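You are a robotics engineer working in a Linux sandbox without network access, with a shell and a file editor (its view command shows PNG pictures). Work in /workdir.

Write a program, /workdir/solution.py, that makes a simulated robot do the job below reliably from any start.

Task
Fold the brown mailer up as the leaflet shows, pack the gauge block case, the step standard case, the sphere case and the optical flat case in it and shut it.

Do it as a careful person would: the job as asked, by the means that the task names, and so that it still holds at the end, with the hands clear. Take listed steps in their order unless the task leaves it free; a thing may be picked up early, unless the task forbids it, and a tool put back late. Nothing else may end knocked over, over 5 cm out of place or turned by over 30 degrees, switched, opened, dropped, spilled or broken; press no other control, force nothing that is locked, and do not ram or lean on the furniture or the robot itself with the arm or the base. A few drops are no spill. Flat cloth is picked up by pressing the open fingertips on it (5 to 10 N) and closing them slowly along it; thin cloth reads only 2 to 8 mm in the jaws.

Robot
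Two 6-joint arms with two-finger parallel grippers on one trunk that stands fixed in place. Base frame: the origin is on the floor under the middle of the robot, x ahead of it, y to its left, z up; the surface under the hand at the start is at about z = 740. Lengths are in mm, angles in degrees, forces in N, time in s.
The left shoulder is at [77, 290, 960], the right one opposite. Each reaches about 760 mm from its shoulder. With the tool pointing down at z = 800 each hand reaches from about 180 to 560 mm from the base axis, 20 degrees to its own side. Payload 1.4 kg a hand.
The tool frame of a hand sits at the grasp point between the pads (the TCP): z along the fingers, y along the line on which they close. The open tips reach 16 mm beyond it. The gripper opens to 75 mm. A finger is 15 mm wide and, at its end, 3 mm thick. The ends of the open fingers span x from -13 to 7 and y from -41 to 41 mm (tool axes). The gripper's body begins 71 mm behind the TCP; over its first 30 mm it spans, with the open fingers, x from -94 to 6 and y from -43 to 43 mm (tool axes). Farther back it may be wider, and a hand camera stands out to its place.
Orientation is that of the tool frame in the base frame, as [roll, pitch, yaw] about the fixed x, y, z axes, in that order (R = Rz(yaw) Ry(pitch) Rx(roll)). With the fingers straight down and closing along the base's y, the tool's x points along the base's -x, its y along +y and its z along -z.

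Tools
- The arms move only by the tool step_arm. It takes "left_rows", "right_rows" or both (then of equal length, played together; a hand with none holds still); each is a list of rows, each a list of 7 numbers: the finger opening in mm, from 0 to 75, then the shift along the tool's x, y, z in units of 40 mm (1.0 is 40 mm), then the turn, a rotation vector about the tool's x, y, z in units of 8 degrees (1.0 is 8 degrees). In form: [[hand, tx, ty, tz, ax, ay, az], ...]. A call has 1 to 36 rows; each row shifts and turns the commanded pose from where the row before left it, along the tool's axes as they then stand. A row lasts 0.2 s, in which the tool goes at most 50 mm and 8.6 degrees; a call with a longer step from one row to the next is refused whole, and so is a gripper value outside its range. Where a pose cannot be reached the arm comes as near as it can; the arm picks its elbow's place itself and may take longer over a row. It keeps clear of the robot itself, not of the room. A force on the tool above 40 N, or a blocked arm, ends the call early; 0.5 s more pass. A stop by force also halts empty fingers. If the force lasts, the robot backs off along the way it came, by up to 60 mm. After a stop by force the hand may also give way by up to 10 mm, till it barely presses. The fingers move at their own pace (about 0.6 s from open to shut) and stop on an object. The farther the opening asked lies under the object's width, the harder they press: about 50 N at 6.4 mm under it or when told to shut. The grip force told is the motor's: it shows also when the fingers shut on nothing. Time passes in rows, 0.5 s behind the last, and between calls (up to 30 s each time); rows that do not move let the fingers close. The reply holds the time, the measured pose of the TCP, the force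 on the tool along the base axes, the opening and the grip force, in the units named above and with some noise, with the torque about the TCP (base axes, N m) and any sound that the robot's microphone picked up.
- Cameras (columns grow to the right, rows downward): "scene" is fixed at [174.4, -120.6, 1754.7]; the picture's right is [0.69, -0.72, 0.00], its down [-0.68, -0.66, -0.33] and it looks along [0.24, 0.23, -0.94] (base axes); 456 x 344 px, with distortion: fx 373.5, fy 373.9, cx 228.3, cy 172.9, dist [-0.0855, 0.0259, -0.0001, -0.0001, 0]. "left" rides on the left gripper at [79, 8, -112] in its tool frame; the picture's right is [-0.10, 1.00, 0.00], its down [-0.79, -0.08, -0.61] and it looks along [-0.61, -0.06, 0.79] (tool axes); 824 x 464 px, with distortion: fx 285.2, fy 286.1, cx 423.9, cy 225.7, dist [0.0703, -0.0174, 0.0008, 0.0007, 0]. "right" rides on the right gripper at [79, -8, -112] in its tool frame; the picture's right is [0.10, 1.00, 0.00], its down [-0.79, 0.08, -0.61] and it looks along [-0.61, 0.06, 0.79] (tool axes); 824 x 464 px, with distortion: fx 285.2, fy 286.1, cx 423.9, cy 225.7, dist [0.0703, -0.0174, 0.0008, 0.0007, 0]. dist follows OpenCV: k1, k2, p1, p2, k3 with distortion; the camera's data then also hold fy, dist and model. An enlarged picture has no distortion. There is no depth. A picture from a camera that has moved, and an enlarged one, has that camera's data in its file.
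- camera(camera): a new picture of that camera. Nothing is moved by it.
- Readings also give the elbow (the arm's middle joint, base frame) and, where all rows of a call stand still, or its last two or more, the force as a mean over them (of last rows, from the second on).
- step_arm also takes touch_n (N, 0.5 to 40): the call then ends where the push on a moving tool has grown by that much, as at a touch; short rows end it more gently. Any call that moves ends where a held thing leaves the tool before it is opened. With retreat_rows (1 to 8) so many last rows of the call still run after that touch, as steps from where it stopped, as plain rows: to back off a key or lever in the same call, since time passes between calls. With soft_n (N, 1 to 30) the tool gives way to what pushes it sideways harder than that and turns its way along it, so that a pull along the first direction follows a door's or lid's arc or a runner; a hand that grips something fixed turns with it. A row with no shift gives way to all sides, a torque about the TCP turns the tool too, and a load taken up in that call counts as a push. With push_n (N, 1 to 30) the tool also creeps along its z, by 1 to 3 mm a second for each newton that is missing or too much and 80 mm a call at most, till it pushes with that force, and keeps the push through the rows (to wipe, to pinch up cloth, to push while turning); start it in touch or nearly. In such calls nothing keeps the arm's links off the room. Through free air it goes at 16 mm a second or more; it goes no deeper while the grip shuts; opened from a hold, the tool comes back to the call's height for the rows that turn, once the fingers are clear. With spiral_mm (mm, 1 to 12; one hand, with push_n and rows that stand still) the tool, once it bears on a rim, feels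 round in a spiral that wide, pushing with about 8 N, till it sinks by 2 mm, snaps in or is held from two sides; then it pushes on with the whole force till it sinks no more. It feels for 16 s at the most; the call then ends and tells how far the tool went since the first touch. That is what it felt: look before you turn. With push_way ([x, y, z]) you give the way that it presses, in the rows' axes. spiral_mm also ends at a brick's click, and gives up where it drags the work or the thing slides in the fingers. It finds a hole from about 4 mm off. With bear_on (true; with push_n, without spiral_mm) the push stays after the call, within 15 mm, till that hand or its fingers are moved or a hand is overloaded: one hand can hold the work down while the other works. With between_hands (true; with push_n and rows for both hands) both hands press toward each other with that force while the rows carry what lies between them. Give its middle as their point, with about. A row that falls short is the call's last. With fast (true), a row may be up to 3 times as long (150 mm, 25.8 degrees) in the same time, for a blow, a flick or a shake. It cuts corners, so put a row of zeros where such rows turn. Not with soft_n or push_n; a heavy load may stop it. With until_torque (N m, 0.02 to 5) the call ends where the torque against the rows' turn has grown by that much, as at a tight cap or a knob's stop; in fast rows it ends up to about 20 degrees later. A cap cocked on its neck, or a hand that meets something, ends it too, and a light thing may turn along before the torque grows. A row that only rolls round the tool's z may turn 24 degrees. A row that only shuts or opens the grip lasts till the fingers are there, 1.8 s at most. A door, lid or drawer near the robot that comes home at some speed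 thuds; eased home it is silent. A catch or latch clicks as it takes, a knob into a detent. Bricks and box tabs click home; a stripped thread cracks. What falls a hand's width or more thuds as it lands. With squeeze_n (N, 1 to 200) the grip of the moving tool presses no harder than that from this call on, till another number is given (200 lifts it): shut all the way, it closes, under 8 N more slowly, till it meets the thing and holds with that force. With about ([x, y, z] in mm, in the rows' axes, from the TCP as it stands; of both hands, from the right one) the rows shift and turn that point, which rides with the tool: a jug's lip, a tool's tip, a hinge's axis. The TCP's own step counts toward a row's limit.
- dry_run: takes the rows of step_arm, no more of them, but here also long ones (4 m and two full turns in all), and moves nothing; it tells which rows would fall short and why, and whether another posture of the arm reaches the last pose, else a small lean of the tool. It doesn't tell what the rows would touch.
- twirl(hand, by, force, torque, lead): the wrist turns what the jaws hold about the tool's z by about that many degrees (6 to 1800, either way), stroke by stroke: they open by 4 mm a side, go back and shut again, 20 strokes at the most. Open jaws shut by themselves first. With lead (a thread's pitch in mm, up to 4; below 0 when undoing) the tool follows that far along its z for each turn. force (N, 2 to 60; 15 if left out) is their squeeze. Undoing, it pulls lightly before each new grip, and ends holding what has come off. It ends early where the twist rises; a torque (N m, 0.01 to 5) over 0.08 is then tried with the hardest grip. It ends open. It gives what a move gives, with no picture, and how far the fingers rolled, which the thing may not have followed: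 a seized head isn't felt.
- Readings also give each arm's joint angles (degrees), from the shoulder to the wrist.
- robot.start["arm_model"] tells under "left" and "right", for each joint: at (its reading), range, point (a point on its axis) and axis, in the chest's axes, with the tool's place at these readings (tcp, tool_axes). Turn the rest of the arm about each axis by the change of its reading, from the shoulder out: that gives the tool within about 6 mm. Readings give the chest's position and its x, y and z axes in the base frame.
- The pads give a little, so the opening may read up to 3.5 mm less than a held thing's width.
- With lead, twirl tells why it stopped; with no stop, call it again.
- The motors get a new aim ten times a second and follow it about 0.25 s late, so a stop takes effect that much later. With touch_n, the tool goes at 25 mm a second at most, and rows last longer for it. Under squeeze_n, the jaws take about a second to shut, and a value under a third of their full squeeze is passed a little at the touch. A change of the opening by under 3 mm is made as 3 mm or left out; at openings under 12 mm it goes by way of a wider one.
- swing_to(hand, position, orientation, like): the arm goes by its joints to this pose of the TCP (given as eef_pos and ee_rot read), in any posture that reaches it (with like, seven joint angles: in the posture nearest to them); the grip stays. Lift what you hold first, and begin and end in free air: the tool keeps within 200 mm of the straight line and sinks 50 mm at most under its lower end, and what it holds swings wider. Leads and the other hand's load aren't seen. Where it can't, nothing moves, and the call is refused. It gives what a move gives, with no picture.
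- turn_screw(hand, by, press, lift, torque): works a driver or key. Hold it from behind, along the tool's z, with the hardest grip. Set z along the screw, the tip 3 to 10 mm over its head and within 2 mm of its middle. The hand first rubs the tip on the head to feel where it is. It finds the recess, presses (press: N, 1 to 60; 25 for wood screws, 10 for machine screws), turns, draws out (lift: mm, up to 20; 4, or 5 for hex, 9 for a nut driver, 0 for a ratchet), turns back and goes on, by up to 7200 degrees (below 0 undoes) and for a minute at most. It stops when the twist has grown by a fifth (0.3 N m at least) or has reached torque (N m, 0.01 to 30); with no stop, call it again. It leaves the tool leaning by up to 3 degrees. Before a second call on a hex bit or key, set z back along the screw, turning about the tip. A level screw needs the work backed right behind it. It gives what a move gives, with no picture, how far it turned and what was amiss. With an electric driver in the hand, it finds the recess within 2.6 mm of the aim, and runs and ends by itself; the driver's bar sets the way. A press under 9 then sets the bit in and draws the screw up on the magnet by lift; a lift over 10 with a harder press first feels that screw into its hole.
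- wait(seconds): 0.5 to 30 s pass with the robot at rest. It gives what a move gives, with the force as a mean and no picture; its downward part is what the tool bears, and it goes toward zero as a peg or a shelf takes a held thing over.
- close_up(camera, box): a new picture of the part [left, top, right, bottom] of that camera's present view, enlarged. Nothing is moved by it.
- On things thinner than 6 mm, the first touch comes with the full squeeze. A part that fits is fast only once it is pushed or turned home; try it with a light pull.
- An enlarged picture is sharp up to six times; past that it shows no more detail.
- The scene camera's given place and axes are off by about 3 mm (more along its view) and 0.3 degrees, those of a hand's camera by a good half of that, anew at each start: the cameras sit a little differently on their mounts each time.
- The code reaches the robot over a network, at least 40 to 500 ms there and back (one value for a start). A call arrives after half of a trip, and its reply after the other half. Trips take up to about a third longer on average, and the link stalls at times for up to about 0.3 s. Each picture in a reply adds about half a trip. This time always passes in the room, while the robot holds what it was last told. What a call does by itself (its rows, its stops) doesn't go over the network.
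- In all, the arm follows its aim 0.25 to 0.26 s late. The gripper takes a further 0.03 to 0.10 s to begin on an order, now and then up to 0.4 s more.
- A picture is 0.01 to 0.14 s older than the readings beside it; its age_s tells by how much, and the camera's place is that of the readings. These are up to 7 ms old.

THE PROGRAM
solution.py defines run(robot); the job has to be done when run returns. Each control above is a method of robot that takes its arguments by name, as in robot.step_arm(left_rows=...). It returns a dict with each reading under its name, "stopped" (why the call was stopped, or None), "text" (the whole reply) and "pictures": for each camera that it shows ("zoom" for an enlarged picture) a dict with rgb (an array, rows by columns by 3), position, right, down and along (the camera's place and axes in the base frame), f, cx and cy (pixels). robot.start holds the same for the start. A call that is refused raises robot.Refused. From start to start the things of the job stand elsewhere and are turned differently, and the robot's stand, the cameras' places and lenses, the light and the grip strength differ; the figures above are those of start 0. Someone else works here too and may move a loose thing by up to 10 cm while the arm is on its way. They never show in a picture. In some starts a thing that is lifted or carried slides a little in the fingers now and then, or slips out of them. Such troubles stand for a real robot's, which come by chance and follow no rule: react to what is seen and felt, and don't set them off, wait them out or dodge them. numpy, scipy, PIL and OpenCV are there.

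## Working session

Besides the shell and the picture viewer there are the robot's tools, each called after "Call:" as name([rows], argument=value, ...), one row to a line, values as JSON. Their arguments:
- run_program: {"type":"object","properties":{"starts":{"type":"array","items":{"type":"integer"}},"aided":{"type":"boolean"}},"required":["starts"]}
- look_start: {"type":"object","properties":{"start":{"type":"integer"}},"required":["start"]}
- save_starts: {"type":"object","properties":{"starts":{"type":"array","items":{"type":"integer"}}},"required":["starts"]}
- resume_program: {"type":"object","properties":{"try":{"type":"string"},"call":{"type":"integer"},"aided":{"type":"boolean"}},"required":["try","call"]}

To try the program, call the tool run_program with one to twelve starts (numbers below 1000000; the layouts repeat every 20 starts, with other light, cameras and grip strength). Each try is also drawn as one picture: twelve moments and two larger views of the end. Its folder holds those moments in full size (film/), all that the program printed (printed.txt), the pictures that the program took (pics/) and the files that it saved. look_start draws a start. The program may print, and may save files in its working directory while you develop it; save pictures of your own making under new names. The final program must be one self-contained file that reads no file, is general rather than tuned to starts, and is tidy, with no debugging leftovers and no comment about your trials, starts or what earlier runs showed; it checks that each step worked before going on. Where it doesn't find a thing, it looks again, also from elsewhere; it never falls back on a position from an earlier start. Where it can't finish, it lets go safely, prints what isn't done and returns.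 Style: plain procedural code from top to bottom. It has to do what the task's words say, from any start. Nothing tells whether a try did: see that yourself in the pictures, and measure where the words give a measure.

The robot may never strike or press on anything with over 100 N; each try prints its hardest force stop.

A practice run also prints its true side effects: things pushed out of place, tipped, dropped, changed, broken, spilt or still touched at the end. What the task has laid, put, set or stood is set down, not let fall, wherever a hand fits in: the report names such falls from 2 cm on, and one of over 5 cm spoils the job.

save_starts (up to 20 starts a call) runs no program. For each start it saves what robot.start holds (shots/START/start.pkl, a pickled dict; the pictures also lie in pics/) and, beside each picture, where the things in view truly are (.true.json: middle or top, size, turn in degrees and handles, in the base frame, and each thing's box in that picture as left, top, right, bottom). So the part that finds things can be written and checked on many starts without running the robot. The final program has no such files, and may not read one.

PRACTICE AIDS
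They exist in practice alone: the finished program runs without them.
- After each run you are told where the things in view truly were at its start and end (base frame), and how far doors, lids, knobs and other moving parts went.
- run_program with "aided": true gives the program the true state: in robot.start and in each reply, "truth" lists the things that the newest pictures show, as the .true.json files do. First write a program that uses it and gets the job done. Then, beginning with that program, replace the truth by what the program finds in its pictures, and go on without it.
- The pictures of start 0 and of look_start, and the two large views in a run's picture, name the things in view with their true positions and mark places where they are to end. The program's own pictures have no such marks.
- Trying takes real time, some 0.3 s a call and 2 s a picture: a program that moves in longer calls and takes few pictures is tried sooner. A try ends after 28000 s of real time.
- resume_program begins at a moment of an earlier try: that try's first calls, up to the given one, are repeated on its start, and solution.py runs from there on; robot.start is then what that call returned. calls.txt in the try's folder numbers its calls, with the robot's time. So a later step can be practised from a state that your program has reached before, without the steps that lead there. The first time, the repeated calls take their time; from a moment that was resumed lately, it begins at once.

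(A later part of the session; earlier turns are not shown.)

```bash
cd /workdir; cat dev/p5.py
```

```text
# ---------------------------------------------------------------- the map of the table

def cells_within(points):
    mask = np.zeros(MAP_X.shape, np.uint8)
    fill_hull(mask, (np.asarray(points)[:, 1::-1] - (MAP_Y[0, 0], MAP_X[0, 0])) / CELL)
    return mask


def grown(mask, by):
    return cv2.dilate(mask, cv2.getStructuringElement(cv2.MORPH_ELLIPSE, (2 * int(by / CELL) + 1,) * 2))


def case_cells(name):
    return cells_within(carry(job.cases[name], case_corners(name)))


def mailer_cells(M):
    points = placed(frames_of(M, job.angles), OUTLINE, OUTLINE_OWNER)
    return np.max([cells_within(points[OUTLINE_OWNER == k]) for k in range(len(NAMES))], 0)


def best_spot(views, name):
    """The pose of a case that the views bear out best, or None."""
    found = [(T, fit) for view in views for T, fit in spot_case(view, name)
             if fit > 0.6 and all(apart(T, wrong)[0] > 20 for wrong in job.mistaken.get(name, []))]
    support = [sum(fit - 0.55 for other, fit in found if apart(other, T)[0] < 15) + own / 2 for T, own in found]
    return found[np.argmax(support)][0] if found and max(support) > 0.48 else None


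def view_table():
    """Looks the table over from both sides: finds the cases, and maps where it is bare and where other things stand."""
    views = []
    for hand in HANDS:
        job.arms[hand].grip = 0
    for x, y, pitch in ((290, 240, -3), (400, 350, 10), (470, 190, 15)):
        move({hand: [pose([x, SIGN[hand] * y, 985], attitude(0, pitch))] * 2 for hand in HANDS}, step=40)
        views += [look(hand) for hand in HANDS]
    job.cases = {name: T for name in CASES if name not in job.packed and (T := best_spot(views, name)) is not None}
    bare = np.any([bare_table(view) for view in views], 0).astype(np.uint8)
    bare = cv2.morphologyEx(bare, cv2.MORPH_OPEN, np.ones((3, 3)))
    top = cells_within(np.c_[MAP_X[bare > 0], MAP_Y[bare > 0]])
    job.free = top & (bare | grown(np.max([mailer_cells(job.M), *map(case_cells, job.cases)], 0), 20))
    things = cv2.morphologyEx(top & ~job.free & 1, cv2.MORPH_OPEN, np.ones((5, 5)))
    job.edge = np.median([MAP_Y[row, top[row] > 0].max() for row in range(len(top)) if top[row].any()])
    job.clearance = cv2.distanceTransform(1 - things, cv2.DIST_L2, 5) * CELL


def find_case(name):
    """Looks for a case all over the table, if need be from other places."""
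    view_table()
    for x, y, yaw in ((330, 330, -40), (460, 220, 0), (330, 120, 30), (260, 290, -90)):
        for hand in HANDS:
            if name not in job.cases:
                move({hand: [pose([x, SIGN[hand] * y, 990], attitude(SIGN[hand] * yaw, 10))] * 2}, step=40)
                T = best_spot([look(hand)], name)
                move({hand: parked(hand)}, step=40)
                if T is not None:
                    job.cases[name] = T
    if name not in job.cases:
        raise Unfinished(f'the {name} was not found')


# ---------------------------------------------------------------- handling the cases

HAND_RIM = np.array([(x, s * y, z) for s in (1, 0, -1) for x, y, z in
                     ((0, 42, 16), (-50, 50, -35), (-94, 54, -62), (-44, 54, -62), (6, 54, -62), (50, 12, -118), (98, 22, -105))])


def turn_about_up(yaw):
    return pose((0, 0, 0), turn(UP, yaw))


def grip_on_case(yaw, pitch):
    """The tool's pose in a case's frame."""
    return turn_about_up(yaw) @ tool_at((2 - pitch / 5, 0, 6), attitude(0, pitch), HEEL)


def width_across(name, yaw):
    return CASE_WIDTH if yaw % 180 else CASES[name].length


def finger_room(name, T, yaw):
    """How far the open fingertips stay from the other cases."""
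    spread = min(width_across(name, yaw) + 18, 75) / 2 + 4
    tips = carry(T @ turn_about_up(yaw), [(x, y, 0) for x in (-20, 0, 15) for y in (-spread, spread)])
    gaps = [np.linalg.norm(np.maximum(np.abs(carry(invert(place), tips)[:, :2]) - case_corners(other)[-1, :2], 0), axis=1).min()
            for other, place in job.cases.items() if other != name]
    return min(gaps, default=100)


def hand_room(T):
    """How far a hand stays from the other things on the table, from the standing parts of the mailer and from the room's
    wall behind the table's left edge."""
    points = carry(T, HAND_RIM)
    cells = (points[points[:, 2] < TABLE + 110, 1::-1] - (MAP_Y[0, 0], MAP_X[0, 0])) / CELL
    card = placed(frames_of(job.M, job.angles), OUTLINE, OUTLINE_OWNER)
    gaps = np.linalg.norm(card[card[:, 2] > TABLE + 20, None, :2] - points[:, :2], axis=2)
    to_wall = job.edge + 25 - max(points[:, 1].max(), carry(T, (-44, 0, -165))[1] + 70)
    return min(sample(job.clearance, cells[None]).min(), gaps.min(initial=100), to_wall + 2 * min(to_wall - 5, 0))


def strain(name, place, hand, yaw, pitch):
    """How badly a grip suits a case at a place: zero where the arm reaches it easily and the hand is clear of all."""
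    T = place @ grip_on_case(yaw, pitch)
    reach = min(ease(hand, T), ease(hand, shifted(T, 100 * UP)))
    return (max(18 - reach, 0) + max(-3 * reach, 0) + 3 * max(6 - finger_room(name, place, yaw), 0)
            + max(25 - hand_room(T), 0))


def pick_case(name, hand, yaw, pitch):
    """Takes a case after a last look at it. Gives the tool's pose in the case's frame, or None if it was not there."""
    arm, width, grip, start = job.arms[hand], width_across(name, yaw), grip_on_case(yaw, pitch), job.cases[name]
    arm.grip = 75
    high = shifted(start @ grip, 170 * UP)
    move({hand: [high, *[shifted(start @ grip, 90 * UP)] * 2]}, step=40)
    T, fit = fit_case(look(hand), name, lambda x: moved(start, x), [(0, 0, 0), (0, 0, 25), (0, 0, -25)], (4, 4, 8))
    if fit > 0.6 and apart(T, start)[0] < 25 and apart(T, start)[1] < 40:
        job.cases[name] = T
        arm.grip = min(width + 18, 75)
        move({hand: [shifted(T @ grip, height * UP) for height in (45, 25)]})
        settle(hand)
        move({hand: [T @ grip] * 2}, step=6)
        settle(hand, within=2)
        set_grip(hand, 0, squeeze_n=35)
        if width - 5 < job.reply[hand + '_opening'] < width + 3:
            return invert(T) @ where(hand)
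        set_grip(hand, min(width + 18, 75), squeeze_n=200)
    else:
        job.mistaken[name] = [*job.mistaken.get(name, [])[-1:], start]
    move({hand: high})
    return None


def holds_case(hand):
    return job.reply[hand + '_opening'] > CASE_WIDTH - 6


def carry_case(hand, stops):
    """Takes the case in a hand through the stops. Tells whether it stayed in the fingers."""
    for stop in stops:
        if not move({hand: stop}, step=20) and holds_case(hand):
            move({hand: stop}, step=20)
        if not holds_case(hand):
            set_grip(hand, 75, squeeze_n=200)
            lift(hand, by=max(0, TABLE + 170 - job.arms[hand].aim[2, 3]))
            return False
    return True


def put_case(name, hand, grip, goal, height):
    """Carries a case at a height to the goal and sets it down. Tells whether it got there in the fingers."""
    there, width = goal @ grip, job.reply[hand + '_opening']
    if not carry_case(hand, [[shifted(there, height * UP)] * 2]):
        return False
    view, now = look(hand), where(hand)
    T, fit = fit_case(view, name, lambda x: nudge(now, np.array([x[0], 0, x[1], 0, 0, 0])) @ invert(grip), [(0, 0)], (3, 3))
    if fit > 0.3:
        there = goal @ invert(T) @ now
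    move({hand: shifted(there, min(height, 70) * UP)})
    settle(hand)
    move({hand: shifted(there, 10 * UP)}, step=10)
    settle(hand, within=1.5)
    move({hand: [there, (there, -3 * UP, TIP), (there, -3 * UP, TIP)]}, step=4)
    seated = holds_case(hand) and apart(where(hand), there)[0] < 14
    move({hand: (there, -1.5 * UP, TIP)})
    set_grip(hand, min(width + 8, 75), squeeze_n=200)
    move({hand: shifted(there, 40 * UP)}, step=10)
    move({hand: shifted(there, 110 * UP)})
    job.cases[name] = goal
    return seated


# ---------------------------------------------------------------- making room

def sliding_area():
    """The cells that the mailer and the hand on it pass over on the way to the first work place."""
    return grown(np.max([mailer_cells(blend(job.M, WALL_PLACES['back'][0], s)) for s in np.linspace(0, 1.1, 8)], 0), 20)


def folding_area():
    """The cells that the mailer covers while it is folded, and those that the hands come low over."""
    parts = [cells_within(carry(BOX_PLACE, [(u, v, 0) for u in us for v in (-half, half)]))
             for us, half in (((-220, 105), 350), ((-220, 400), 180))]
    return np.max([*parts, *[grown(mailer_cells(place), 20) for place in WALL_PLACES['front']]], 0)


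def packing_grips(name):
    case = CASES[name]
    return [(case.hand, yaw, case.pitch) for yaw in ((0, 90, 180, 270) if case.length == CASE_WIDTH else (0, 180))]


def free_places(name, area):
    """The places outside the area that have room for a case and the fingers, the handiest first."""
    case, free = CASES[name], job.free.copy()
    for other in job.cases:
        if other != name:
            free &= 1 - grown(case_cells(other), 5)
    size = np.array([CASE_WIDTH, case.length]) / 2
    fits = [cv2.erode(mask, np.ones(2 * np.ceil((size + margin) / CELL).astype(int) + 1, np.uint8), borderValue=0)
            for mask, margin in ((free, (5, 15)), (1 - area, (0, 0)))]
    places = np.c_[MAP_X[fits[0] & fits[1] > 0], MAP_Y[fits[0] & fits[1] > 0]]
    handy, picked = np.array([530, SIGN[case.hand] * 200]), []
    for place in places[np.argsort(np.linalg.norm((places - handy) * (1.5, 1), axis=1))]:
        if len(picked) < 25 and all(np.abs(place - other).max() > 12 for other in picked):
            picked.append(place)
    return [on_table(*place, 0) for place in picked]


def plan_move(name, area):
    """How to move a case out of an area: the strain, the grip and the goal. At the goal it can be taken for packing."""
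    grips = [(hand, yaw, pitch) for hand in HANDS for yaw in (0, 90, 180, 270) for pitch in (0, 12, 25, 38)
             if SIGN[hand] * job.cases[name][1, 3] > -80]
    picks = sorted((strain(name, job.cases[name], *grip) + 2 * bool(grip[1] % 180), grip) for grip in grips)[:6]
    best = (np.inf, None, None)
    for rank, goal in enumerate(free_places(name, area)):
        cost = rank / 5 + strain(name, goal, *packing_grips(name)[0])
        for effort, (hand, yaw, pitch) in picks:
            for turned in {-yaw, -yaw + 90, -yaw - 90} if yaw % 180 else {-yaw}:
                if cost + effort < best[0] and (turned % 180 == 0 or CASES[name].length == CASE_WIDTH):
                    place = goal @ turn_about_up(turned)
                    total = cost + effort + strain(name, place, hand, yaw, pitch)
                    if total < best[0]:
                        best = (total, (hand, yaw, pitch), place)
    return best


def move_case(name, areas):
    """Takes a case out of the first of the areas, or where that is too hard, out of the next."""
    for _ in range(5):
        if name not in job.cases:
            find_case(name)
        plans = [plan_move(name, area) for area in areas]
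        _, (effort, grip, goal) = min(enumerate(plans), key=lambda plan: plan[1][0] + 12 * plan[0])
        if effort > 60:
            raise Unfinished(f'there is no room for the {name} to wait')
        hand, held = grip[0], pick_case(name, *grip)
        if held is not None and carry_case(hand, [shifted(job.arms[hand].aim, 36 * UP)]) and put_case(name, hand, held, goal, 36):
            return
        find_case(name)
    raise Unfinished(f'the {name} could not be moved aside')


def lies_in(name, area):
    if name not in job.cases:
        find_case(name)
    return (case_cells(name) & area).any()


def clear_the_way():
    """Moves the cases that lie where the mailer has to slide."""
    view_table()
    area = sliding_area()
    for name in CASES:
        if lies_in(name, area):
            move_case(name, [area | folding_area(), area])
    survey()


def make_room():
    """Moves the cases out of the way of the folding, to where they can be taken for packing."""
    view_table()
    area = folding_area() | grown(mailer_cells(job.M), 10)
    for name in CASES:
        if lies_in(name, area) or min(strain(name, job.cases[name], *grip) for grip in packing_grips(name)) > 5:
            move_case(name, [area])
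    survey()


# ---------------------------------------------------------------- packing

def seat_of(name):
    return job.M @ pose((CASES[name].u, CASES[name].v, THICK))


def in_box(T):
    u, v, _ = carry(invert(job.M), T[:3, 3])
    return abs(u) < 45 and abs(v) < 70


def put_in_box(name, hand, yaw, held):
    """Carries a case round the lid's wing and over the side wall, and sets it down in its seat."""
    def over(u, v, w):
        return job.M @ pose((u, v, w)) @ turn_about_up(-yaw) @ held

    case, side = CASES[name], SIGN[hand] * 215
    u, v, _ = carry(invert(job.M), job.cases[name][:3, 3])
    if not carry_case(hand, [[shifted(job.arms[hand].aim, 36 * UP), over(u, max(v, side, key=abs), 36), over(case.u - 15, side, 36)]]):
        return False
    if not glance(OTHER[hand]):
        survey(hands=(OTHER[hand],))
    return (carry_case(hand, [[over(case.u - 15, side, 60), over(case.u - 15, side * 0.75, 80), over(case.u - 15, case.v, 80)]])
            and put_case(name, hand, held, seat_of(name) @ turn_about_up(-yaw), 77))


def pack_case(name):
    for _ in range(7):
        bring_to(BOX_PLACE, 12)
        if name not in job.cases:
            find_case(name)
        if in_box(job.cases[name]):
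            job.packed[name] = invert(job.M) @ job.cases.pop(name)
            return
        effort, (hand, yaw, pitch) = min((strain(name, job.cases[name], *grip), grip) for grip in packing_grips(name))
        if effort > 15:
            move_case(name, [grown(mailer_cells(job.M), 90)])
        else:
            held = pick_case(name, hand, yaw, pitch)
            if held is None or not put_in_box(name, hand, yaw, held):
                del job.cases[name]
        survey()
    raise Unfinished(f'the {name} could not be packed')
```

```bash
cd /workdir; cat dev/p6.py dev/p7.py dev/dbg.py
```

```text
# ---------------------------------------------------------------- shutting

def steer(hand, stops, extra, within=3.5):
    """Takes a fingertip through stops against springy card. What their forces lack is learnt on the way and kept in
    extra. Tells whether the tip came near each stop; it ends at the first that it misses."""
    for T, force, point in stops:
        for _ in range(3):
            work(hand, [(T, force + extra, point)] * 2, 12)
            miss = miss_of(hand, (T, force, point))
            extra += miss / 8
            extra *= 4 / max(4, np.linalg.norm(extra))
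            if np.linalg.norm(miss) < within:
                break
        if np.linalg.norm(miss) > 13:
            return False
    return True


def behind_wing(hand, wing, push=True):
    """The stop at which the fingertips bear on the outer face of a wing of the lid."""
    frame = panel_frames({'back': 89, 'lid': 10 * cs(wing)[0] * push, 'left wing': wing})['left wing']
    yaw = np.interp(wing, (0, 45, 90, 155), (-100, -85, -65, -35))
    return at(hand, carry(frame, (158, 114, -3)), yaw, 57, 0, TIP, frame[:3, 2] * (2.6 + wing / 200) if push else None)


def fold_wing(hand, most):
    arm, side = job.arms[hand], job.M[:3, 1] * SIGN[hand]
    arm.grip, first = 0, behind_wing(hand, -25, False)
    move({hand: [ready(hand), shifted(first, 60 * side + 30 * UP), first]})
    move({hand: [behind_wing(hand, wing) for wing in (0, 22)]}, step=15)
    with suppress(Upset):
        if steer(hand, [behind_wing(hand, wing) for wing in (40, 58, 76, 94, 112, 128, most - 8, most)], np.zeros(3)):
            job.robot.wait(seconds=10)
            job.angles[hand + ' wing'] = 0.58 * most + 3
            work(hand, [behind_wing(hand, wing, wing > 120) for wing in (130, 110, 90)], 20)
    move({hand: behind_wing(hand, 60, False)}, step=20)
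    move({hand: shifted(arm.aim, 50 * side + 40 * UP)})


def fold_wings():
    for hand in HANDS:
        for most in (148, 152, 156, None):
            if angle_of(hand + ' wing') > 73:
                break
            if most is None:
                raise Unfinished(f'the {hand} wing does not stay folded')
            bring_to(BOX_PLACE, 6)
            grip_wall(OTHER[hand])
            fold_wing(hand, most)
            let_go_wall(OTHER[hand])
            survey(hand + ' wing', 'lid')


def lid_angle():
    """How far the lid has come down, told as for an upright back wall."""
    return angle_of('lid') + angle_of('back') - 89


def on_lid(hand, lid, tuck, panel, place, roll, finger, force=None):
    """The stop at which a fingertip is at a place of the lid or the tuck flap: the back finger (1) or the front one (-1)."""
    frame = panel_frames({'back': 89, 'lid': lid, 'tuck': tuck})[panel]
    return at(hand, carry(frame, place), -90, 45, roll, (5, finger * job.arms[hand].grip / 2, 16), force)


def tuck_force(lid, tuck, place, moments):
    """The force at a place of the tuck flap that puts these moments on the lid's crease and on its own."""
    frames = panel_frames({'back': 89, 'lid': lid, 'tuck': tuck})
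    levers = [carry(frames['tuck'], place) - carry(frames[name], (*PANELS[name][1], THICK / 2)) for name in ('lid', 'tuck')]
    back, up = np.linalg.solve([(-w, u) for u, _, w in levers], moments)
    return np.array([back, 0, up])


def hold_rim(hand):
    """Holds the box down by the top of a side wall, clear of the lid. The hand finds this narrow seat by its own camera."""
    def spot(w, force=None):
        return at(hand, (-20, 84, w), 0, 25, -32, HEEL, force)

    job.arms[hand].grip, surveyed = 0, job.M
    move({hand: [spot(130), spot(80), spot(72), spot(72)]})
    seen = glance(hand)
    above, stops, job.M = spot(68), [spot(61.5, (0, 0, -f)) for f in (0, 2, 5, 14)], surveyed
    if not seen:
        raise Upset
    move({hand: above})
    settle(hand)
    move({hand: stops[:2]}, step=3)
    if not all(bear(hand, stop) for stop in stops[2:]):
        raise Upset


def crease_tuck(hand):
    """Pinches the tuck flap and folds it forward. Then the upper finger alone presses it on, well past square."""
    arm, rest, extra = job.arms[hand], angle_of('tuck'), np.zeros(3)

    def pinched(lid, tuck, along=248):
        return on_lid(hand, lid, tuck, 'tuck', (along, 0, 1.5), lid + tuck, 0)

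    def pressed(tuck, roll, moment):
        place = (248, 0, 1.5 * (arm.grip == 0))
        return on_lid(hand, -6, tuck, 'tuck', place, roll, 1, tuck_force(-6, tuck, place, (-moment / 5, moment)))

    arm.grip = 50
    move({hand: ready(hand)}, step=40)
    move({hand: [pinched(lid_angle(), rest, along) for along in (300, 248)]})
    set_grip(hand, 0, squeeze_n=200)
    if not pinches(hand):
        return
    work(hand, [*[pinched(-tuck / 14, tuck) for tuck in (20, 40, 60, 75) if tuck > rest], pressed(85, 79, 140)], 12)
    job.angles['tuck'] = 60
    for tuck, roll, arm.grip in ((94, 76, 13), (104, 73, 20), (112, 71, 24), (118, 70, 28)):
        if not steer(hand, [pressed(tuck, roll, 150)], extra):
            return
    job.robot.wait(seconds=10)
    work(hand, [pressed(100, 68, 80), pressed(78, 64, 20)], 12)


def fold_tuck():
    for _ in range(4):
        if angle_of('tuck') > 58:
            return
        bring_to(BOX_PLACE, 6)
        with suppress(Upset):
            hold_rim('left')
            crease_tuck('right')
        withdraw('right', 40, 60)
        lift('left')
        survey('lid', 'tuck')
    if angle_of('tuck') < 50:
        raise Unfinished('the tuck flap does not stay folded')


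def lower_lid(hand):
    """Straddles the corner of the lid and the tuck flap, so that the back finger swings the lid down while the front one
    holds the flap bent till its end is behind the front wall. Then the back finger presses the lid home."""
    arm, extra, lid_rest, tuck_rest = job.arms[hand], np.zeros(3), max(0, lid_angle()), angle_of('tuck')

    def astride(lid, tuck):
        moments = 150 * np.clip(((lid - lid_rest) / 18, (tuck - tuck_rest + 14) / (140 - tuck_rest)), (-0.5, 0), 1)
        place, roll = (249, -20, 0), max(lid - 30, np.interp(tuck, (45, 100), (5, -14)))
        return on_lid(hand, lid, tuck, 'tuck', place, roll, -1, tuck_force(lid, tuck, place, moments))

    def on_top(lid, roll, force):
        return on_lid(hand, lid, 0, 'lid', (185, -20, 0), roll, 1, np.array([0, 0, -force]))

    arm.grip, low = 52, min(lid_rest, 42)
    first = astride(lid_rest, tuck_rest - 25)[0]
    move({hand: [ready(hand), beside(first, 130 * SIGN[hand], 25), shifted(first, 25 * UP), first]})
    bent = steer(hand, [astride(lid_rest, tuck_rest), astride(low, max(88, tuck_rest + 8)), astride(low + 1, 99)], extra)
    arm.grip = 36
    if bent and steer(hand, [astride(low + 3, 103), astride(low + 9, 110),
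                             *[astride(lid, 114) for lid in (20, 33, 46, 58, 68) if lid > low + 9]], extra):
        for lid, roll, arm.grip in ((72, 26, 42), (77, 8, 60), (88, 0, 64)):
            steer(hand, [on_top(lid, roll, 2.5)], extra)
        work(hand, on_top(90, 0, 8))
        job.robot.wait(seconds=10)
        job.angles.update(lid=90, tuck=88)
        work(hand, [on_top(90, 0, 0), on_top(80, 0, 0)])


def press_lid(hand):
    """Presses home a lid whose tuck flap is already behind the front wall."""
    def spot(w, force=None):
        return at(hand, (-30, 0, w), -60, 20, 0, HEEL, force)

    job.arms[hand].grip = 0
    move({hand: [spot(150), spot(100)]})
    move({hand: [spot(58, (0, 0, -f)) for f in (2, 12)]}, step=6)
    job.robot.wait(seconds=10)
    job.angles.update(lid=90, tuck=88)
    lift(hand)


def label_height(views):
    """How far the label lies above its place on a shut lid, by its shift between the left and the right view."""
    top, sights = np.stack(np.meshgrid(np.arange(-46, 47), np.arange(-72, 73), 57.5), -1)[:, :, 0], []
    for view in views:
        white = sample(view.bare.astype(np.float32), to_pixels(view.picture, carry(invert(view.C) @ job.M, top)))
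        if white.mean() < 0.3:
            return np.inf
        _, v, w = carry(invert(job.M), view.C[:3, 3])
        sights.append((np.average(top[..., 1], weights=white), v / (w - 57.5)))
    across, slant = np.subtract(*sights)
    return -across / slant


def shut_lid():
    for _ in range(6):
        if lid_angle() > 68:
            press_lid('left')
        else:
            if lid_angle() < 10:
                fold_tuck()
            bring_to(BOX_PLACE, 14)
            with suppress(Upset):
                hold_rim('right')
                lower_lid('left')
            withdraw('left', 75, 70)
            lift(*HANDS, by=40)
        views = survey('lid', 'tuck')
        if lid_angle() > 86 and label_height(views) < 2.2:
            return
    raise Unfinished('the lid is not shut')


# ---------------------------------------------------------------- the job

def fetch_blank():
    clear_the_way()
    bring_to(WALL_PLACES['back'][0])
    find_blank(known=True)


STEPS = [
    ('finding the mailer', find_blank),
    ('bringing the mailer into reach', fetch_blank),
    ('making room', make_room),
    ('the back wall', raise_wall, 'back'),
    ('the front wall', raise_wall, 'front'),
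    ('the ears', fold_ears),
    ('the right side wall', fold_side, 'right'),
    ('the left side wall', fold_side, 'left'),
    *[('packing the ' + name, pack_case, name) for name in CASES],
    ('the wings', fold_wings),
    ('the tuck flap', fold_tuck),
    ('shutting the lid', shut_lid)]


def begin(robot):
    job.robot, job.reply = robot, robot.start
    job.arms = {hand: make_arm(robot.start, hand) for hand in HANDS}
    job.angles, job.tints, job.cases, job.packed, job.mistaken, job.locked, job.heard = {}, {}, {}, {}, {}, {}, ''


def let_go():
    """Sets down what a hand still holds, opens both hands and raises them."""
    for hand, arm in job.arms.items():
        arm.load, arm.q, arm.aim = np.zeros(6), joints_now(hand), where(hand)
        if arm.grip == 0 and holds_case(hand):
            move({hand: shifted(arm.aim, (TABLE + 8 - carry(arm.aim, TIP)[2]) * UP)}, step=8, touch_n=8)
        set_grip(hand, 75, squeeze_n=200)
        lift(hand, by=max(0, TABLE + 200 - arm.aim[2, 3]))


def run(robot):
    begin(robot)
    for number, (_, step, *arguments) in enumerate(STEPS):
        try:
            step(*arguments)
        except (Unfinished, robot.Refused) as trouble:
            print(f'Stopped: {trouble}. Not done:', ', '.join(name for name, *_ in STEPS[number:]))
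            let_go()
            return
    print('The mailer is folded, packed and shut.')


# ================= development helpers
import pickle, base64, time, zlib, sys, traceback
np.set_printoptions(precision=1, suppress=True, linewidth=200)
SHORT={'front wall':'front','back wall':'back','outer wall':'outer','inner wall':'inner','wall top':'top','lid wing':'wing','tuck flap':'tuck','lid flap':'tuck'}
RAW=[]; CMDS=[]; LOGF=[]; LOG=[]; AIMS=[]
def log(*a):
    if not LOGF: LOGF.append(open('log.txt','w'))
    print(*a,file=LOGF[0]); LOGF[0].flush()
def truth():
    out={}
    for t in job.reply.get('truth',[]):
        n=t['name'].replace('brown mailer ','')
        for a,b in SHORT.items(): n=n.replace(a,b)
        out[n]=t
    return out
def abbr(k): return k if ' ' not in k else k[0].upper()+''.join(w[:2] if i<len(k.split())-2 else w[:3] for i,w in enumerate(k.split()[1:]))
SEEN={}
def changes():
    out=[]
    for k,v in sorted(truth().items()):
        if 'now' in v: val=np.array([v['now']]); txt='%s=%.0f'%(abbr(k),v['now'])
        elif 'centre' in v and (k=='brown mailer' or k.endswith('case')):
            val=np.r_[v['centre'],v['yaw'],v.get('tilt',0)]; txt='%s(%d,%d,%d,%d%s)'%('M' if k[0]=='b' else k[:2],*v['centre'][:2],v['centre'][2]-740,(v['yaw']+270)%360-180,' t%d'%v['tilt'] if v.get('tilt') else '')
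        else: continue
        if np.abs(val-SEEN.get(k,0*val)).max()>1.4: SEEN[k]=val; out.append(txt)
    return ' '.join(out)
def save():
    pickle.dump((job.robot.count,{k:v for k,v in vars(job).items() if k not in ('robot','reply')}),open('ck_%d.pkl'%job.robot.count,'wb'))
def caller():
    f=sys._getframe(2)
    while f.f_code.co_name in ('go','swing','pinch','<lambda>','work','split','steer','bear'): f=f.f_back
    return f.f_code.co_name
def fmt(v): return '('+','.join('%.0f'%x for x in v)+')'
def status(hand):
    arm=job.arms[hand]; pt=arm.load[3:] if arm.load[3:].any() else TIP; M=getattr(job,'M',np.eye(4))
    T=invert(M)@where(hand); A=invert(M)@arm.aim
    return '%s%s e%s F%s o%.1f'%(hand[0],fmt(carry(T,pt)),fmt(carry(T,pt)-carry(A,pt)),fmt(-M[:3,:3].T@job.reply[hand+'_force']),job.reply[hand+'_opening'])
_move=move
def move(ways,*a,**k):
    r=_move(ways,*a,**k); c=caller()
    if c not in ('settle','calibrate'): log('#%d'%job.robot.count,c,*[status(h) for h in ways],changes())
    return r
_play=play
def play(commands,**k):
    r=_play(commands,**k); CMDS.append((job.robot.count,{h:(a.command,a.adrift) for h,a in job.arms.items()})); return r
_set_grip=set_grip
def set_grip(hand,*a,**k):
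    r=_set_grip(hand,*a,**k); log('#%d'%job.robot.count,caller(),'grip',hand[0],job.reply[hand+'_opening'],changes()); return r
_command_for=command_for
def command_for(arm,T,load):
    AIMS.append((job.robot.count,getattr(job,'tag',''),arm is job.arms['left'],T,arm.grip)); return _command_for(arm,T,load)
_look=look
def look(camera):
    v=_look(camera)
    LOG.append(dict(count=job.robot.count,camera=camera,position=list(v.picture['position']),C=v.C,truth=truth(),tag=caller(),M=getattr(job,'M',None),angles=dict(job.angles),opening=job.reply.get(camera+'_opening'),tints=dict(job.tints),cases=dict(job.cases)))
    return v
def xyz(M): return '(%.1f,%.1f,%.1f)'%(M[0,3],M[1,3],vector_of(M[:3,:3])[2])
_fit_mailer=fit_mailer
def fit_mailer(views,loose):
    t0=time.time(); _fit_mailer(views,loose); t=truth(); m=t.get('brown mailer')
    log('#%d'%job.robot.count,'FIT',xyz(job.M),'true'+fmt((*m['centre'][:2],m['yaw']+90)) if m else '','dis %.3f'%disagreement(views),
        *['%s=%.0f~%.0f%s'%(abbr(k),a,job.doubt[k],'[%.0f]'%t[k]['now'] if k in t else '') for k,a in job.angles.items() if k in job.doubt],'%.1fs'%(time.time()-t0))
_survey=survey
def survey(*a,**k):
    r=_survey(*a,**k); save(); return r
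_label_height=label_height
def label_height(views):
    r=_label_height(views); log('LABEL %.1f'%r); return r
_glance=glance
def glance(hand):
    M=job.M; r=_glance(hand); log('#%d'%job.robot.count,'GLANCE',xyz(invert(M)@job.M),r); return r
_fit_errors=fit_errors
def fit_errors(arm):
    r=_fit_errors(arm)
    if len(r)>1: log('CALIB',r,'e',arm.errors[:18],'seat',arm.seat[:2,3])
    return r
_fit_case=fit_case
def fit_case(view,name,*a):
    T,q=_fit_case(view,name,*a); t=truth().get(name)
    if caller()!='spot_case': log('#%d'%job.robot.count,'CASE',name[:6],caller(),T[:3,3],'%.0f tilt %.0f q %.2f'%(vector_of(T[:3,:3])[2],np.degrees(np.arccos(min(1,T[2,2]))),q),t and (t['centre'],t['yaw']+90,t['tilt']))
    return T,q
class Counting:
    def __init__(s,robot,count=0): s.robot=robot; s.start=robot.start; s.Refused=robot.Refused; s.count=count
    def __getattr__(s,name):
        f=getattr(s.robot,name)
        def g(**k):
            s.count+=1; r=f(**k)
            if name=='step_arm': RAW.append((s.count,{k:v for k,v in r.items() if k.startswith(('left_','right_'))},r.get('stopped')))
            if r.get('heard'): log('HEARD',s.count,r['heard'])
            if 'truth' in r and hasattr(job,'reply'): job.reply['truth']=r['truth']
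            if r.get('stopped') and 'as was asked' not in r['stopped']: print(' STOPPED',s.count,r['stopped'][:110]); log('STOPPED',s.count,r['stopped'][:200])
            for key in r if not r.get('stopped') else ():
                if not ('joints allow' in key or 'times; it has' in key or 'mean force' in key or key in ('taken','stops so far','heard','t','stopped','text','pictures','truth','chest position','chest axes') or key.split('_')[-1] in ('pos','rot','force','torque','opening','joint angles','elbow')): log('NOTE',s.count,key,':',str(r[key])[:200])
            return r
        return g
def restore(robot):
    count,state=pickle.loads(zlib.decompress(base64.b64decode(min(globals()['STATES'].items(),key=lambda kv:abs(kv[0]-robot.start['t']))[1])))
    vars(job).update(state)
    if not isinstance(state.get('locked'),dict): job.locked={h+' '+n:a for h in HANDS for n,a in LOCKED_SIDE.items() if job.angles.get(h+' outer',0)>80}; job.angles.update(job.locked)
    if 'edge' not in state and 'free' in state: job.edge=MAP_Y[70][job.free[70]>0].max()
    job.robot=Counting(robot,count); job.reply=robot.start
def steps(first=0,last=99):
    done=[]
    try:
        for k,(name,step,*args) in list(enumerate(STEPS))[first:last+1]:
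            job.tag=name; log('=====',k,name,'call',job.robot.count); done.append('%d@%d'%(k,job.robot.count)); step(*args); save()
        print('DONE',*done)
    except Unfinished as e: print('FAILED',job.robot.count,e,*done)
    except Exception: print('CRASH',job.robot.count,traceback.format_exc()[-700:],*done)
    pickle.dump(LOG,open('views.pkl','wb')); pickle.dump(AIMS,open('aims.pkl','wb')); pickle.dump((RAW,CMDS),open('raw.pkl','wb'))
```

```bash
cd /workdir; cp -r dev dev_ctx11; ls runs | tail -20; grep -n "lock_side\|HEARD" runs/078_start7/log.txt | tail -32; grep -n "NOTE\|STOPPED" runs/078_start12/log.txt | head -20
```

```text
075_start3
075_start5
075_start9
076_start0
076_start2
076_start4
076_start5
076_start6
076_start9
077_start6
078_start10
078_start11
078_start12
078_start13
078_start15
078_start16
078_start17
078_start19
078_start7
078_start8
337:#487 lock_side r(-16,-86,15) e(2,-1,0) F(-1,-0,-1) o8.4 Rbaear=90 Rfrear=90 Rinn=111 Rtop=70
338:#488 lock_side r(-15,-87,16) e(3,-2,1) F(0,-1,4) o8.4 
339:#489 lock_side r(-16,-86,15) e(2,-1,0) F(-1,0,-0) o8.4 
340:#490 lock_side r(-16,-85,15) e(2,-1,0) F(-1,-2,0) o9.1 
341:#491 lock_side r(-18,-84,13) e(-0,1,-2) F(-3,-1,-15) o9.1 Rinn=101 Rtop=79
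342:HEARD 492 click, click
343:#492 lock_side r(-17,-85,14) e(1,-1,-1) F(-0,-0,0) o9.1 back=87 front=87
383:#542 lock_side l(-16,84,19) e(2,-1,4) F(-1,1,-2) o8.8 Linn=111 Ltop=69
384:#543 lock_side l(-17,84,19) e(1,-1,4) F(-0,-0,5) o8.8 
385:#544 lock_side l(-17,84,19) e(1,-1,4) F(1,0,-2) o8.8 
386:#545 lock_side l(-17,84,19) e(1,-1,4) F(0,-1,-2) o8.8 
387:#546 lock_side l(-18,84,19) e(0,-1,4) F(0,-1,-21) o8.8 
388:#547 lock_side l(-16,84,19) e(2,-1,4) F(-1,-0,-2) o8.8 
389:#548 lock_side l(-16,84,19) e(2,-1,4) F(1,-0,-2) o8.8 
390:#549 lock_side l(-16,85,18) e(2,0,3) F(1,0,4) o8.8 
391:#550 lock_side l(-17,84,19) e(1,-1,4) F(-1,-1,-1) o8.8 
392:#551 lock_side l(-17,84,19) e(1,-1,4) F(0,-1,-2) o8.8 
393:#552 lock_side l(-19,85,17) e(-1,1,2) F(0,-0,-24) o8.8 
394:#553 lock_side l(-17,84,18) e(1,-1,3) F(1,0,-3) o8.8 
395:#554 lock_side l(-17,84,19) e(1,-1,4) F(-0,-0,-2) o8.8 
396:#555 lock_side l(-17,84,18) e(1,-0,3) F(1,-1,4) o8.8 
397:#556 lock_side l(-17,84,19) e(1,-1,4) F(-0,-1,-1) o8.8 
398:#557 lock_side l(-17,84,19) e(1,-1,4) F(-0,-1,-2) o8.8 
399:#558 lock_side l(-20,86,14) e(-2,2,-1) F(-1,0,-26) o8.8 
400:#559 lock_side l(-17,84,19) e(1,-0,4) F(1,-0,-2) o8.8 
50:NOTE 152 left hand out of reach, approached as far as the arm can : row 2 (row 2: the arm would meet the robot's body; short by 17.0 mm and 0.0 degrees)
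52:NOTE 153 left hand out of reach, approached as far as the arm can : row 1 (row 1: the arm would meet the robot's body; short by 5.0 mm and 0.0 degrees)
57:NOTE 157 left hand out of reach, approached as far as the arm can : row 10 (row 10: joint 4 at its end (1 is at the shoulder); short by 7.0 mm and 3.0 degrees)
```

```bash
cd /workdir; for s in 8 13 16 17; do echo "=== start $s"; awk '/===== 13/{f=1} f' runs/078_start$s/log.txt | grep -n "FIT\|GLANCE\|=====\|LABEL\|STOP\|NOTE" ; done
```

```text
=== start 8
1:===== 13 the tuck flap call 754
3:#756 GLANCE (1.2,-2.0,-0.3) True
25:#782 FIT (414.0,-11.8,0.5) true(408,-18,0) dis 0.000 lid=-6~1 tuck=51~0[53] Rwin=97~1[92] Lwin=96~1[91] back=93~0 front=90~0 0.5s
27:#784 GLANCE (3.7,-1.4,-0.9) True
46:#807 FIT (414.4,-11.3,0.7) true(408,-18,1) dis 0.001 lid=-5~1 tuck=69~0[70] Rwin=97~1[92] Lwin=97~1[91] back=93~0 front=90~0 0.8s
47:===== 14 shutting the lid call 807
49:#809 GLANCE (0.6,1.7,0.5) True
86:#851 FIT (413.8,-10.4,0.6) true(407,-18,0) dis 0.000 lid=91~3 tuck=87~3 Rwin=97~4[92] Lwin=97~4[91] back=93~0 front=90~0 0.6s
87:LABEL -0.0
=== start 13
1:===== 13 the tuck flap call 741
3:#743 GLANCE (-1.3,-0.8,0.3) True
23:#766 FIT (418.5,-9.4,-1.1) true(416,-22,0) dis 0.001 lid=-5~1 tuck=56~0[57] Rwin=98~1[93] Lwin=100~1[94] back=92~0 front=90~0 0.5s
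25:#768 GLANCE (-2.0,-0.8,0.0) True
47:#795 FIT (418.7,-9.5,-1.1) true(416,-22,0) dis 0.001 lid=-5~1 tuck=73~0[74] Rwin=98~1[93] Lwin=100~1[94] back=92~0 front=90~0 0.6s
48:===== 14 shutting the lid call 795
50:#797 GLANCE (-1.5,1.7,-0.3) True
84:#835 FIT (418.5,-9.1,-0.8) true(416,-22,0) dis 0.000 lid=96~4 tuck=83~3 Rwin=98~4[93] Lwin=100~4[94] back=93~0 front=90~0 0.5s
85:LABEL -0.9
=== start 16
1:===== 13 the tuck flap call 736
3:#738 GLANCE (-0.9,0.1,0.1) True
24:#764 FIT (441.7,-12.1,1.4) true(436,-15,1) dis 0.001 lid=-3~1 tuck=56~0[57] Rwin=96~1[90] Lwin=93~1[86] back=94~0 front=89~0 0.4s
33:#774 FIT (410.3,-3.3,-0.4) true(406,-6,-1) dis 0.000 lid=-3~0 tuck=56~0[57] Rwin=96~1[90] Lwin=93~1[86] back=94~0 front=90~0 0.4s
35:#776 GLANCE (-1.3,0.6,0.1) True
59:#803 FIT (410.2,-3.0,-0.5) true(405,-6,-1) dis 0.001 lid=-5~1 tuck=71~0[71] Rwin=96~1[90] Lwin=93~1[86] back=93~0 front=90~0 0.5s
60:===== 14 shutting the lid call 803
62:#805 GLANCE (-1.8,1.4,-0.2) True
93:#838 FIT (409.6,-2.5,-0.4) true(405,-6,-1) dis 0.000 lid=86~4 tuck=90~3 Rwin=96~4[90] Lwin=93~4[89] back=93~0 front=90~0 0.5s
94:LABEL -0.6
=== start 17
1:===== 13 the tuck flap call 667
10:#677 FIT (412.1,-5.6,-0.6) true(413,-13,-1) dis 0.000 Rwin=99~1[96] lid=-5~0 Lwin=97~1[94] back=92~0 front=90~0 0.4s
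12:#679 GLANCE (-1.7,-0.6,0.1) True
36:#706 FIT (412.5,-5.9,-0.5) true(414,-13,0) dis 0.001 lid=-5~1 tuck=71~0[72] Rwin=100~1[95] Lwin=99~1[94] back=92~0 front=90~0 0.5s
37:===== 14 shutting the lid call 706
39:#708 GLANCE (-1.6,2.7,-0.4) True
74:#746 FIT (411.9,-5.7,-0.6) true(413,-14,-1) dis 0.025 lid=92~3 tuck=86~2 Rwin=100~4[96] Lwin=99~4[94] back=93~0 front=90~0 0.6s
75:LABEL 7.6
80:#753 FIT (412.0,-6.3,-0.6) true(413,-14,-1) dis 0.000 lid=91~3 tuck=86~2 Rwin=100~4[96] Lwin=99~4[94] back=93~0 front=90~0 0.6s
81:LABEL 0.1
```

```bash
cd /workdir; sed -n 38,75p runs/078_start12/log.txt | cut -c1-220; sed -n 150,160p runs/078_start12/calls.txt | cut -c1-200; cat runs/078_start12/printed.txt | tail -5; ls runs/078_start12 runs/078_start7 runs/078_start19
```

```text
#93 FIT (341.2,-25.5,3.3) true(336,-28,4) dis 0.003 0.4s
#94 find_blank l(-28,329,229) e(-0,1,0) F(0,-0,1) o0.0 r(-62,-270,229) e(0,1,0) F(-1,-1,-1) o0.0 
CALIB [0.5 0.5 0.9 0.3 0.8 0.9 0.9 0.9 0.3 0.7] e [ -0.8   0.1   0.1   0.6  -1.5   6.8   1.2  -0.5  -1.7   0.   -0.2  -1.3 -10.9  -5.3  -3.    0.1   1.6   0.8] seat [-0.5 -0.1]
CALIB [0.5 0.7 0.8 0.7 1.1 0.4 0.6 0.9 0.8 0.3 1.1] e [ 0.3  0.1 -0.  -0.8  2.1 -0.2 -1.4  0.5  0.4 -0.1 -0.2 -0.1 -4.2 -7.4 -3.4 -0.3  1.2  0. ] seat [-1.1 -0.5]
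#139 find_blank l(-28,328,230) e(-1,1,1) F(1,-0,1) o0.0 
#140 FIT (340.4,-25.7,3.4) true(336,-28,4) dis 0.002 0.2s
===== 2 making room call 140
#141 view_table l(-42,269,228) e(-1,0,-1) F(1,-1,0) o0.0 r(-68,-210,228) e(1,1,-1) F(0,1,0) o0.0 
#144 view_table l(77,372,227) e(-1,0,-2) F(0,0,0) o0.0 r(38,-328,229) e(-0,-1,0) F(1,-1,-1) o0.0 
#147 view_table l(140,209,227) e(-1,1,-1) F(-2,1,-1) o0.0 r(119,-172,229) e(0,-1,1) F(-1,0,0) o0.0 
#150 pick_case l(-39,389,96) e(1,1,0) F(0,1,0) o74.9 
#151 CASE step s pick_case [282.9 365.7 740. ] 56 tilt 0 q 0.73 ([277.0, 364.0, 749.0], 235.0, 0)
NOTE 152 left hand out of reach, approached as far as the arm can : row 2 (row 2: the arm would meet the robot's body; short by 17.0 mm and 0.0 degrees)
#152 pick_case l(-40,390,67) e(-1,1,36) F(2,1,0) o68.0 
NOTE 153 left hand out of reach, approached as far as the arm can : row 1 (row 1: the arm would meet the robot's body; short by 5.0 mm and 0.0 degrees)
#153 pick_case l(-40,390,67) e(-1,1,61) F(-0,-0,1) o68.0 
#154 pick_case grip l 0.0 
#155 pick_case grip l 68.0 
#156 pick_case l(-41,389,237) e(-0,0,61) F(1,-1,1) o68.0 
NOTE 157 left hand out of reach, approached as far as the arm can : row 10 (row 10: joint 4 at its end (1 is at the shoulder); short by 7.0 mm and 3.0 degrees)
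#157 view_table l(-40,284,280) e(1,16,50) F(2,-1,2) o0.0 r(-51,-207,230) e(18,4,1) F(-1,-1,-0) o0.0 
#160 view_table l(65,403,294) e(-14,31,65) F(-3,1,-1) o0.0 r(55,-323,233) e(17,5,4) F(-1,0,1) o0.0 
#163 view_table l(148,248,295) e(8,41,67) F(1,0,1) o0.0 r(135,-169,232) e(17,3,4) F(2,1,0) o0.0 
#166 pick_case l(-42,409,153) e(-2,21,57) F(-1,1,0) o74.5 
#167 CASE step s pick_case [273.7 391.8 740. ] 58 tilt 0 q 0.00 None
#168 pick_case l(-51,406,231) e(-11,18,55) F(0,-0,2) o74.5 
#169 view_table l(-40,284,279) e(1,16,50) F(0,-0,1) o0.0 r(-53,-207,229) e(16,4,-0) F(1,-1,0) o0.0 
#172 view_table l(63,404,293) e(-15,32,65) F(-0,1,0) o0.0 r(56,-324,231) e(18,3,3) F(2,-1,1) o0.0 
#175 view_table l(148,249,295) e(8,42,67) F(2,-2,2) o0.0 r(136,-169,232) e(17,2,3) F(-2,-0,-1) o0.0 
#178 find_case l(-3,379,293) e(-11,22,59) F(0,1,-0) o0.0 
#180 find_case l(-35,345,282) e(-7,18,53) F(-1,0,0) o0.0 
#181 find_case r(-13,-301,236) e(18,4,2) F(-1,0,-0) o0.0 
#183 find_case r(-46,-268,228) e(16,3,-1) F(1,0,1) o0.0 
#184 find_case l(133,279,299) e(3,40,65) F(-3,0,-1) o0.0 
#186 find_case l(-33,344,284) e(-6,17,55) F(1,1,0) o0.0 
#187 find_case r(120,-198,239) e(15,2,5) F(1,0,2) o0.0 
#189 find_case r(-45,-267,230) e(17,4,1) F(-1,-1,-1) o0.0 
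#190 find_case l(13,166,282) e(18,21,49) F(1,-1,1) o0.0 
150 226.3 s step_arm
151 226.4 s camera
152 227.7 s step_arm
153 228.5 s step_arm
154 231.2 s step_arm
155 232.3 s step_arm
156 234.2 s step_arm
157 236.9 s step_arm
158 237.1 s camera
159 237.2 s camera
160 239.1 s step_arm
FAILED 201 the step standard case was not found 0@0 1@48 2@140
runs/078_start12:
aims.pkl
calls.txt
ck_140.pkl
ck_48.pkl
ck_81.pkl
ck_93.pkl
film
film.png
log.txt
pics
printed.txt
raw.pkl
solution.py
views.pkl

runs/078_start19:
aims.pkl
calls.txt
film
film.png
log.txt
pics
printed.txt
raw.pkl
solution.py
views.pkl

runs/078_start7:
aims.pkl
calls.txt
ck_115.pkl
ck_128.pkl
ck_139.pkl
ck_186.pkl
ck_233.pkl
ck_259.pkl
ck_270.pkl
ck_283.pkl
ck_294.pkl
ck_306.pkl
ck_331.pkl
ck_342.pkl
ck_357.pkl
ck_369.pkl
ck_387.pkl
ck_405.pkl
ck_420.pkl
ck_44.pkl
ck_447.pkl
ck_499.pkl
ck_566.pkl
film
film.png
log.txt
pics
printed.txt
raw.pkl
solution.py
views.pkl
```

```bash
cd /workdir; grep -h "NOTE.*reach" runs/07[4-8]_*/log.txt | cut -c1-220; cat dev/fake.py | head -50; cat dev/t3.py; grep -n "step=40" dev/p[0-9].py | wc -l
```

```text
NOTE 462 right hand out of reach, approached as far as the arm can : row 11 (row 11: the arm would meet the robot's body; short by 12.0 mm and 2.0 degrees)
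NOTE 152 left hand out of reach, approached as far as the arm can : row 2 (row 2: the arm would meet the robot's body; short by 17.0 mm and 0.0 degrees)
NOTE 153 left hand out of reach, approached as far as the arm can : row 1 (row 1: the arm would meet the robot's body; short by 5.0 mm and 0.0 degrees)
NOTE 157 left hand out of reach, approached as far as the arm can : row 10 (row 10: joint 4 at its end (1 is at the shoulder); short by 7.0 mm and 3.0 degrees)
NOTE 119 left hand out of reach, approached as far as the arm can : row 2 (row 2: the arm would meet the robot's body; short by 8.0 mm and 1.0 degrees)
# fake.py: runs motion-only steps on a robot without physics; reports joint room and the commanded camera's x
import sys; sys.path.insert(0,'/workdir/dev')
from replay import *
np.set_printoptions(precision=0,suppress=True,linewidth=200)
REC=[]
_cf=G['command_for']
def cf(arm,T,load):
    C=_cf(arm,T,load); q=arm.q; qc=solve(arm,C,q)[0]
    short=apart(true_pose(arm,q),T)[0]
    room=-short if short>1 else min(min((x-arm.limits[:,0]).min(),(arm.limits[:,1]-x).min(),x[2]-12) for x in (q,qc))
    cam=carry(C,(98,0,-121)); REC.append((arm is job.arms['left'],room,cam[0]-np.interp(abs(cam[1]),(130,210,300),(175,147,100)),T,q)); return C
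def play(commands,**k):
    for h in commands:
        job.arms[h].command=commands[h][-1]; job.reply[h+'_opening']=2.4 if not job.arms[h].grip else job.arms[h].grip
    return True
G.update(command_for=cf,play=play,settle=lambda *a,**k:None,glance=lambda h:True,survey=lambda *a,**k:None,where=lambda h:job.arms[h].aim)
class R:
    def wait(s,**k): pass
def trial(tag,f):
    for h in HANDS:
        job.arms[h].q=solve_true(job.arms[h],lookout(h),Q0)[0]; job.arms[h].aim=lookout(h); job.arms[h].load=np.zeros(6)
    REC.clear(); f()
    out=[]
    for left in (True,False):
        r=[x for x in REC if x[0]==left]
        if r: w=min(r,key=lambda x:x[1]); out.append('%s room %3.0f trunk %3.0f'%('RL'[left],w[1],min(x[2] for x in r)))
    print('  %-12s'%tag,' | '.join(out))
def setup(x,y=0,yaw=0):
    offline(x,y,yaw); job.robot=R(); job.reply={'stopped':None}; job.heard=''; job.doubt={}; job.locked={}
if __name__=='__main__':
  for x in (408,):
    setup(x); print(x); job.angles={'back':74,'front':76}
    trial('hold',lambda:[hold_floor(h,20,3.5) for h in HANDS])
    trial('ears',lambda:[(move({h:ready(h)}),fold_ear(h,w)) for h in HANDS for w in ('front','back')])
    trial('nudge back',lambda:[(move({h:ready(h)}),nudge_back(h)) for h in HANDS])
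    trial('nudge front',lambda:[(move({h:ready(h)}),nudge_front(h)) for h in HANDS])
    trial('crease',lambda:[crease_side(h) for h in HANDS])
    trial('roll',lambda:[roll_side(h) for h in HANDS])
    trial('lock28',lambda:[move({h:by_side(h,84.8,15,0,0,28,0)}) for h in HANDS])
    job.angles.update(back=89); trial('gripwall',lambda:[grip_wall(h) for h in HANDS])
    trial('wing',lambda:[fold_wing(h,150) for h in HANDS])
    trial('tuck',lambda:crease_tuck('right'))
    trial('rim',lambda:hold_rim('right'))
    job.angles.update(back=89,lid=0,tuck=68); trial('lid',lambda:lower_lid('left')); job.angles.update(back=89,lid=55,tuck=68); trial('lid again',lambda:lower_lid('left'))
# offline: table map + staging plans on logged views
import sys; sys.path.insert(0,'/workdir/dev')
from replay import *
import replay as RP
from data import views_of,rebuild
import time
ims=[]
for run in sys.argv[1:]:
    L=views_of(run); offline(); job.tints={}; job.packed={}; job.mistaken={}; job.cases={}
    over=[e for e in L if e['tag'] in('view_table','<listcomp>') and e['count']>20][:6]; job.M=over[0]['M']
    V=[rebuild(G,e) for e in over]; it=iter(V+V); G['look']=lambda h:next(it); G['move']=lambda *a,**k:True
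    t=time.time(); view_table(); print(run,'edge',job.edge,{n[:2]:T[:2,3].round().tolist() for n,T in job.cases.items()})
    im=np.full((*MAP_X.shape,3),90,np.uint8); im[job.free>0]=255; im[job.clearance==0]=(0,0,200); im[mailer_cells(job.M)>0]=(100,160,200)
    for n in job.cases: im[case_cells(n)>0]=(200,0,0)
    area=sliding_area(); im[area>0]=im[area>0]*.85
    for n in CASES:
        if lies_in(n,area):
            t=time.time(); plans=[plan_move(n,a) for a in (area|folding_area(),area)]; _,(e,g,goal)=min(enumerate(plans),key=lambda p:p[1][0]+12*p[0])
            print(' first',n[:2],'%.0f'%e,g,goal[:2,3],'%.1fs'%(time.time()-t)); job.cases[n]=goal; im[case_cells(n)>0]=(200,200,0)
    job.M=WALL_PLACES['back'][0]; area=folding_area()|grown(mailer_cells(job.M),10)
    for n in CASES:
        if lies_in(n,area) or min(strain(n,job.cases[n],*g) for g in packing_grips(n))>5:
            t=time.time(); e,g,goal=plan_move(n,area); print(' second',n[:2],'%.0f'%e,g,goal[:2,3],'%.1fs'%(time.time()-t)); job.cases[n]=goal; im[case_cells(n)>0]=(0,160,0)
    ims.append(cv2.resize(im[::-1,::-1][20:-10],None,fx=2,fy=2,interpolation=0))
ims+=[ims[0]*0]*(-len(ims)%3)
cv2.imwrite('pics/t.png',np.vstack([np.hstack(ims[i:i+3]) for i in range(0,len(ims),3)]))
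13
```

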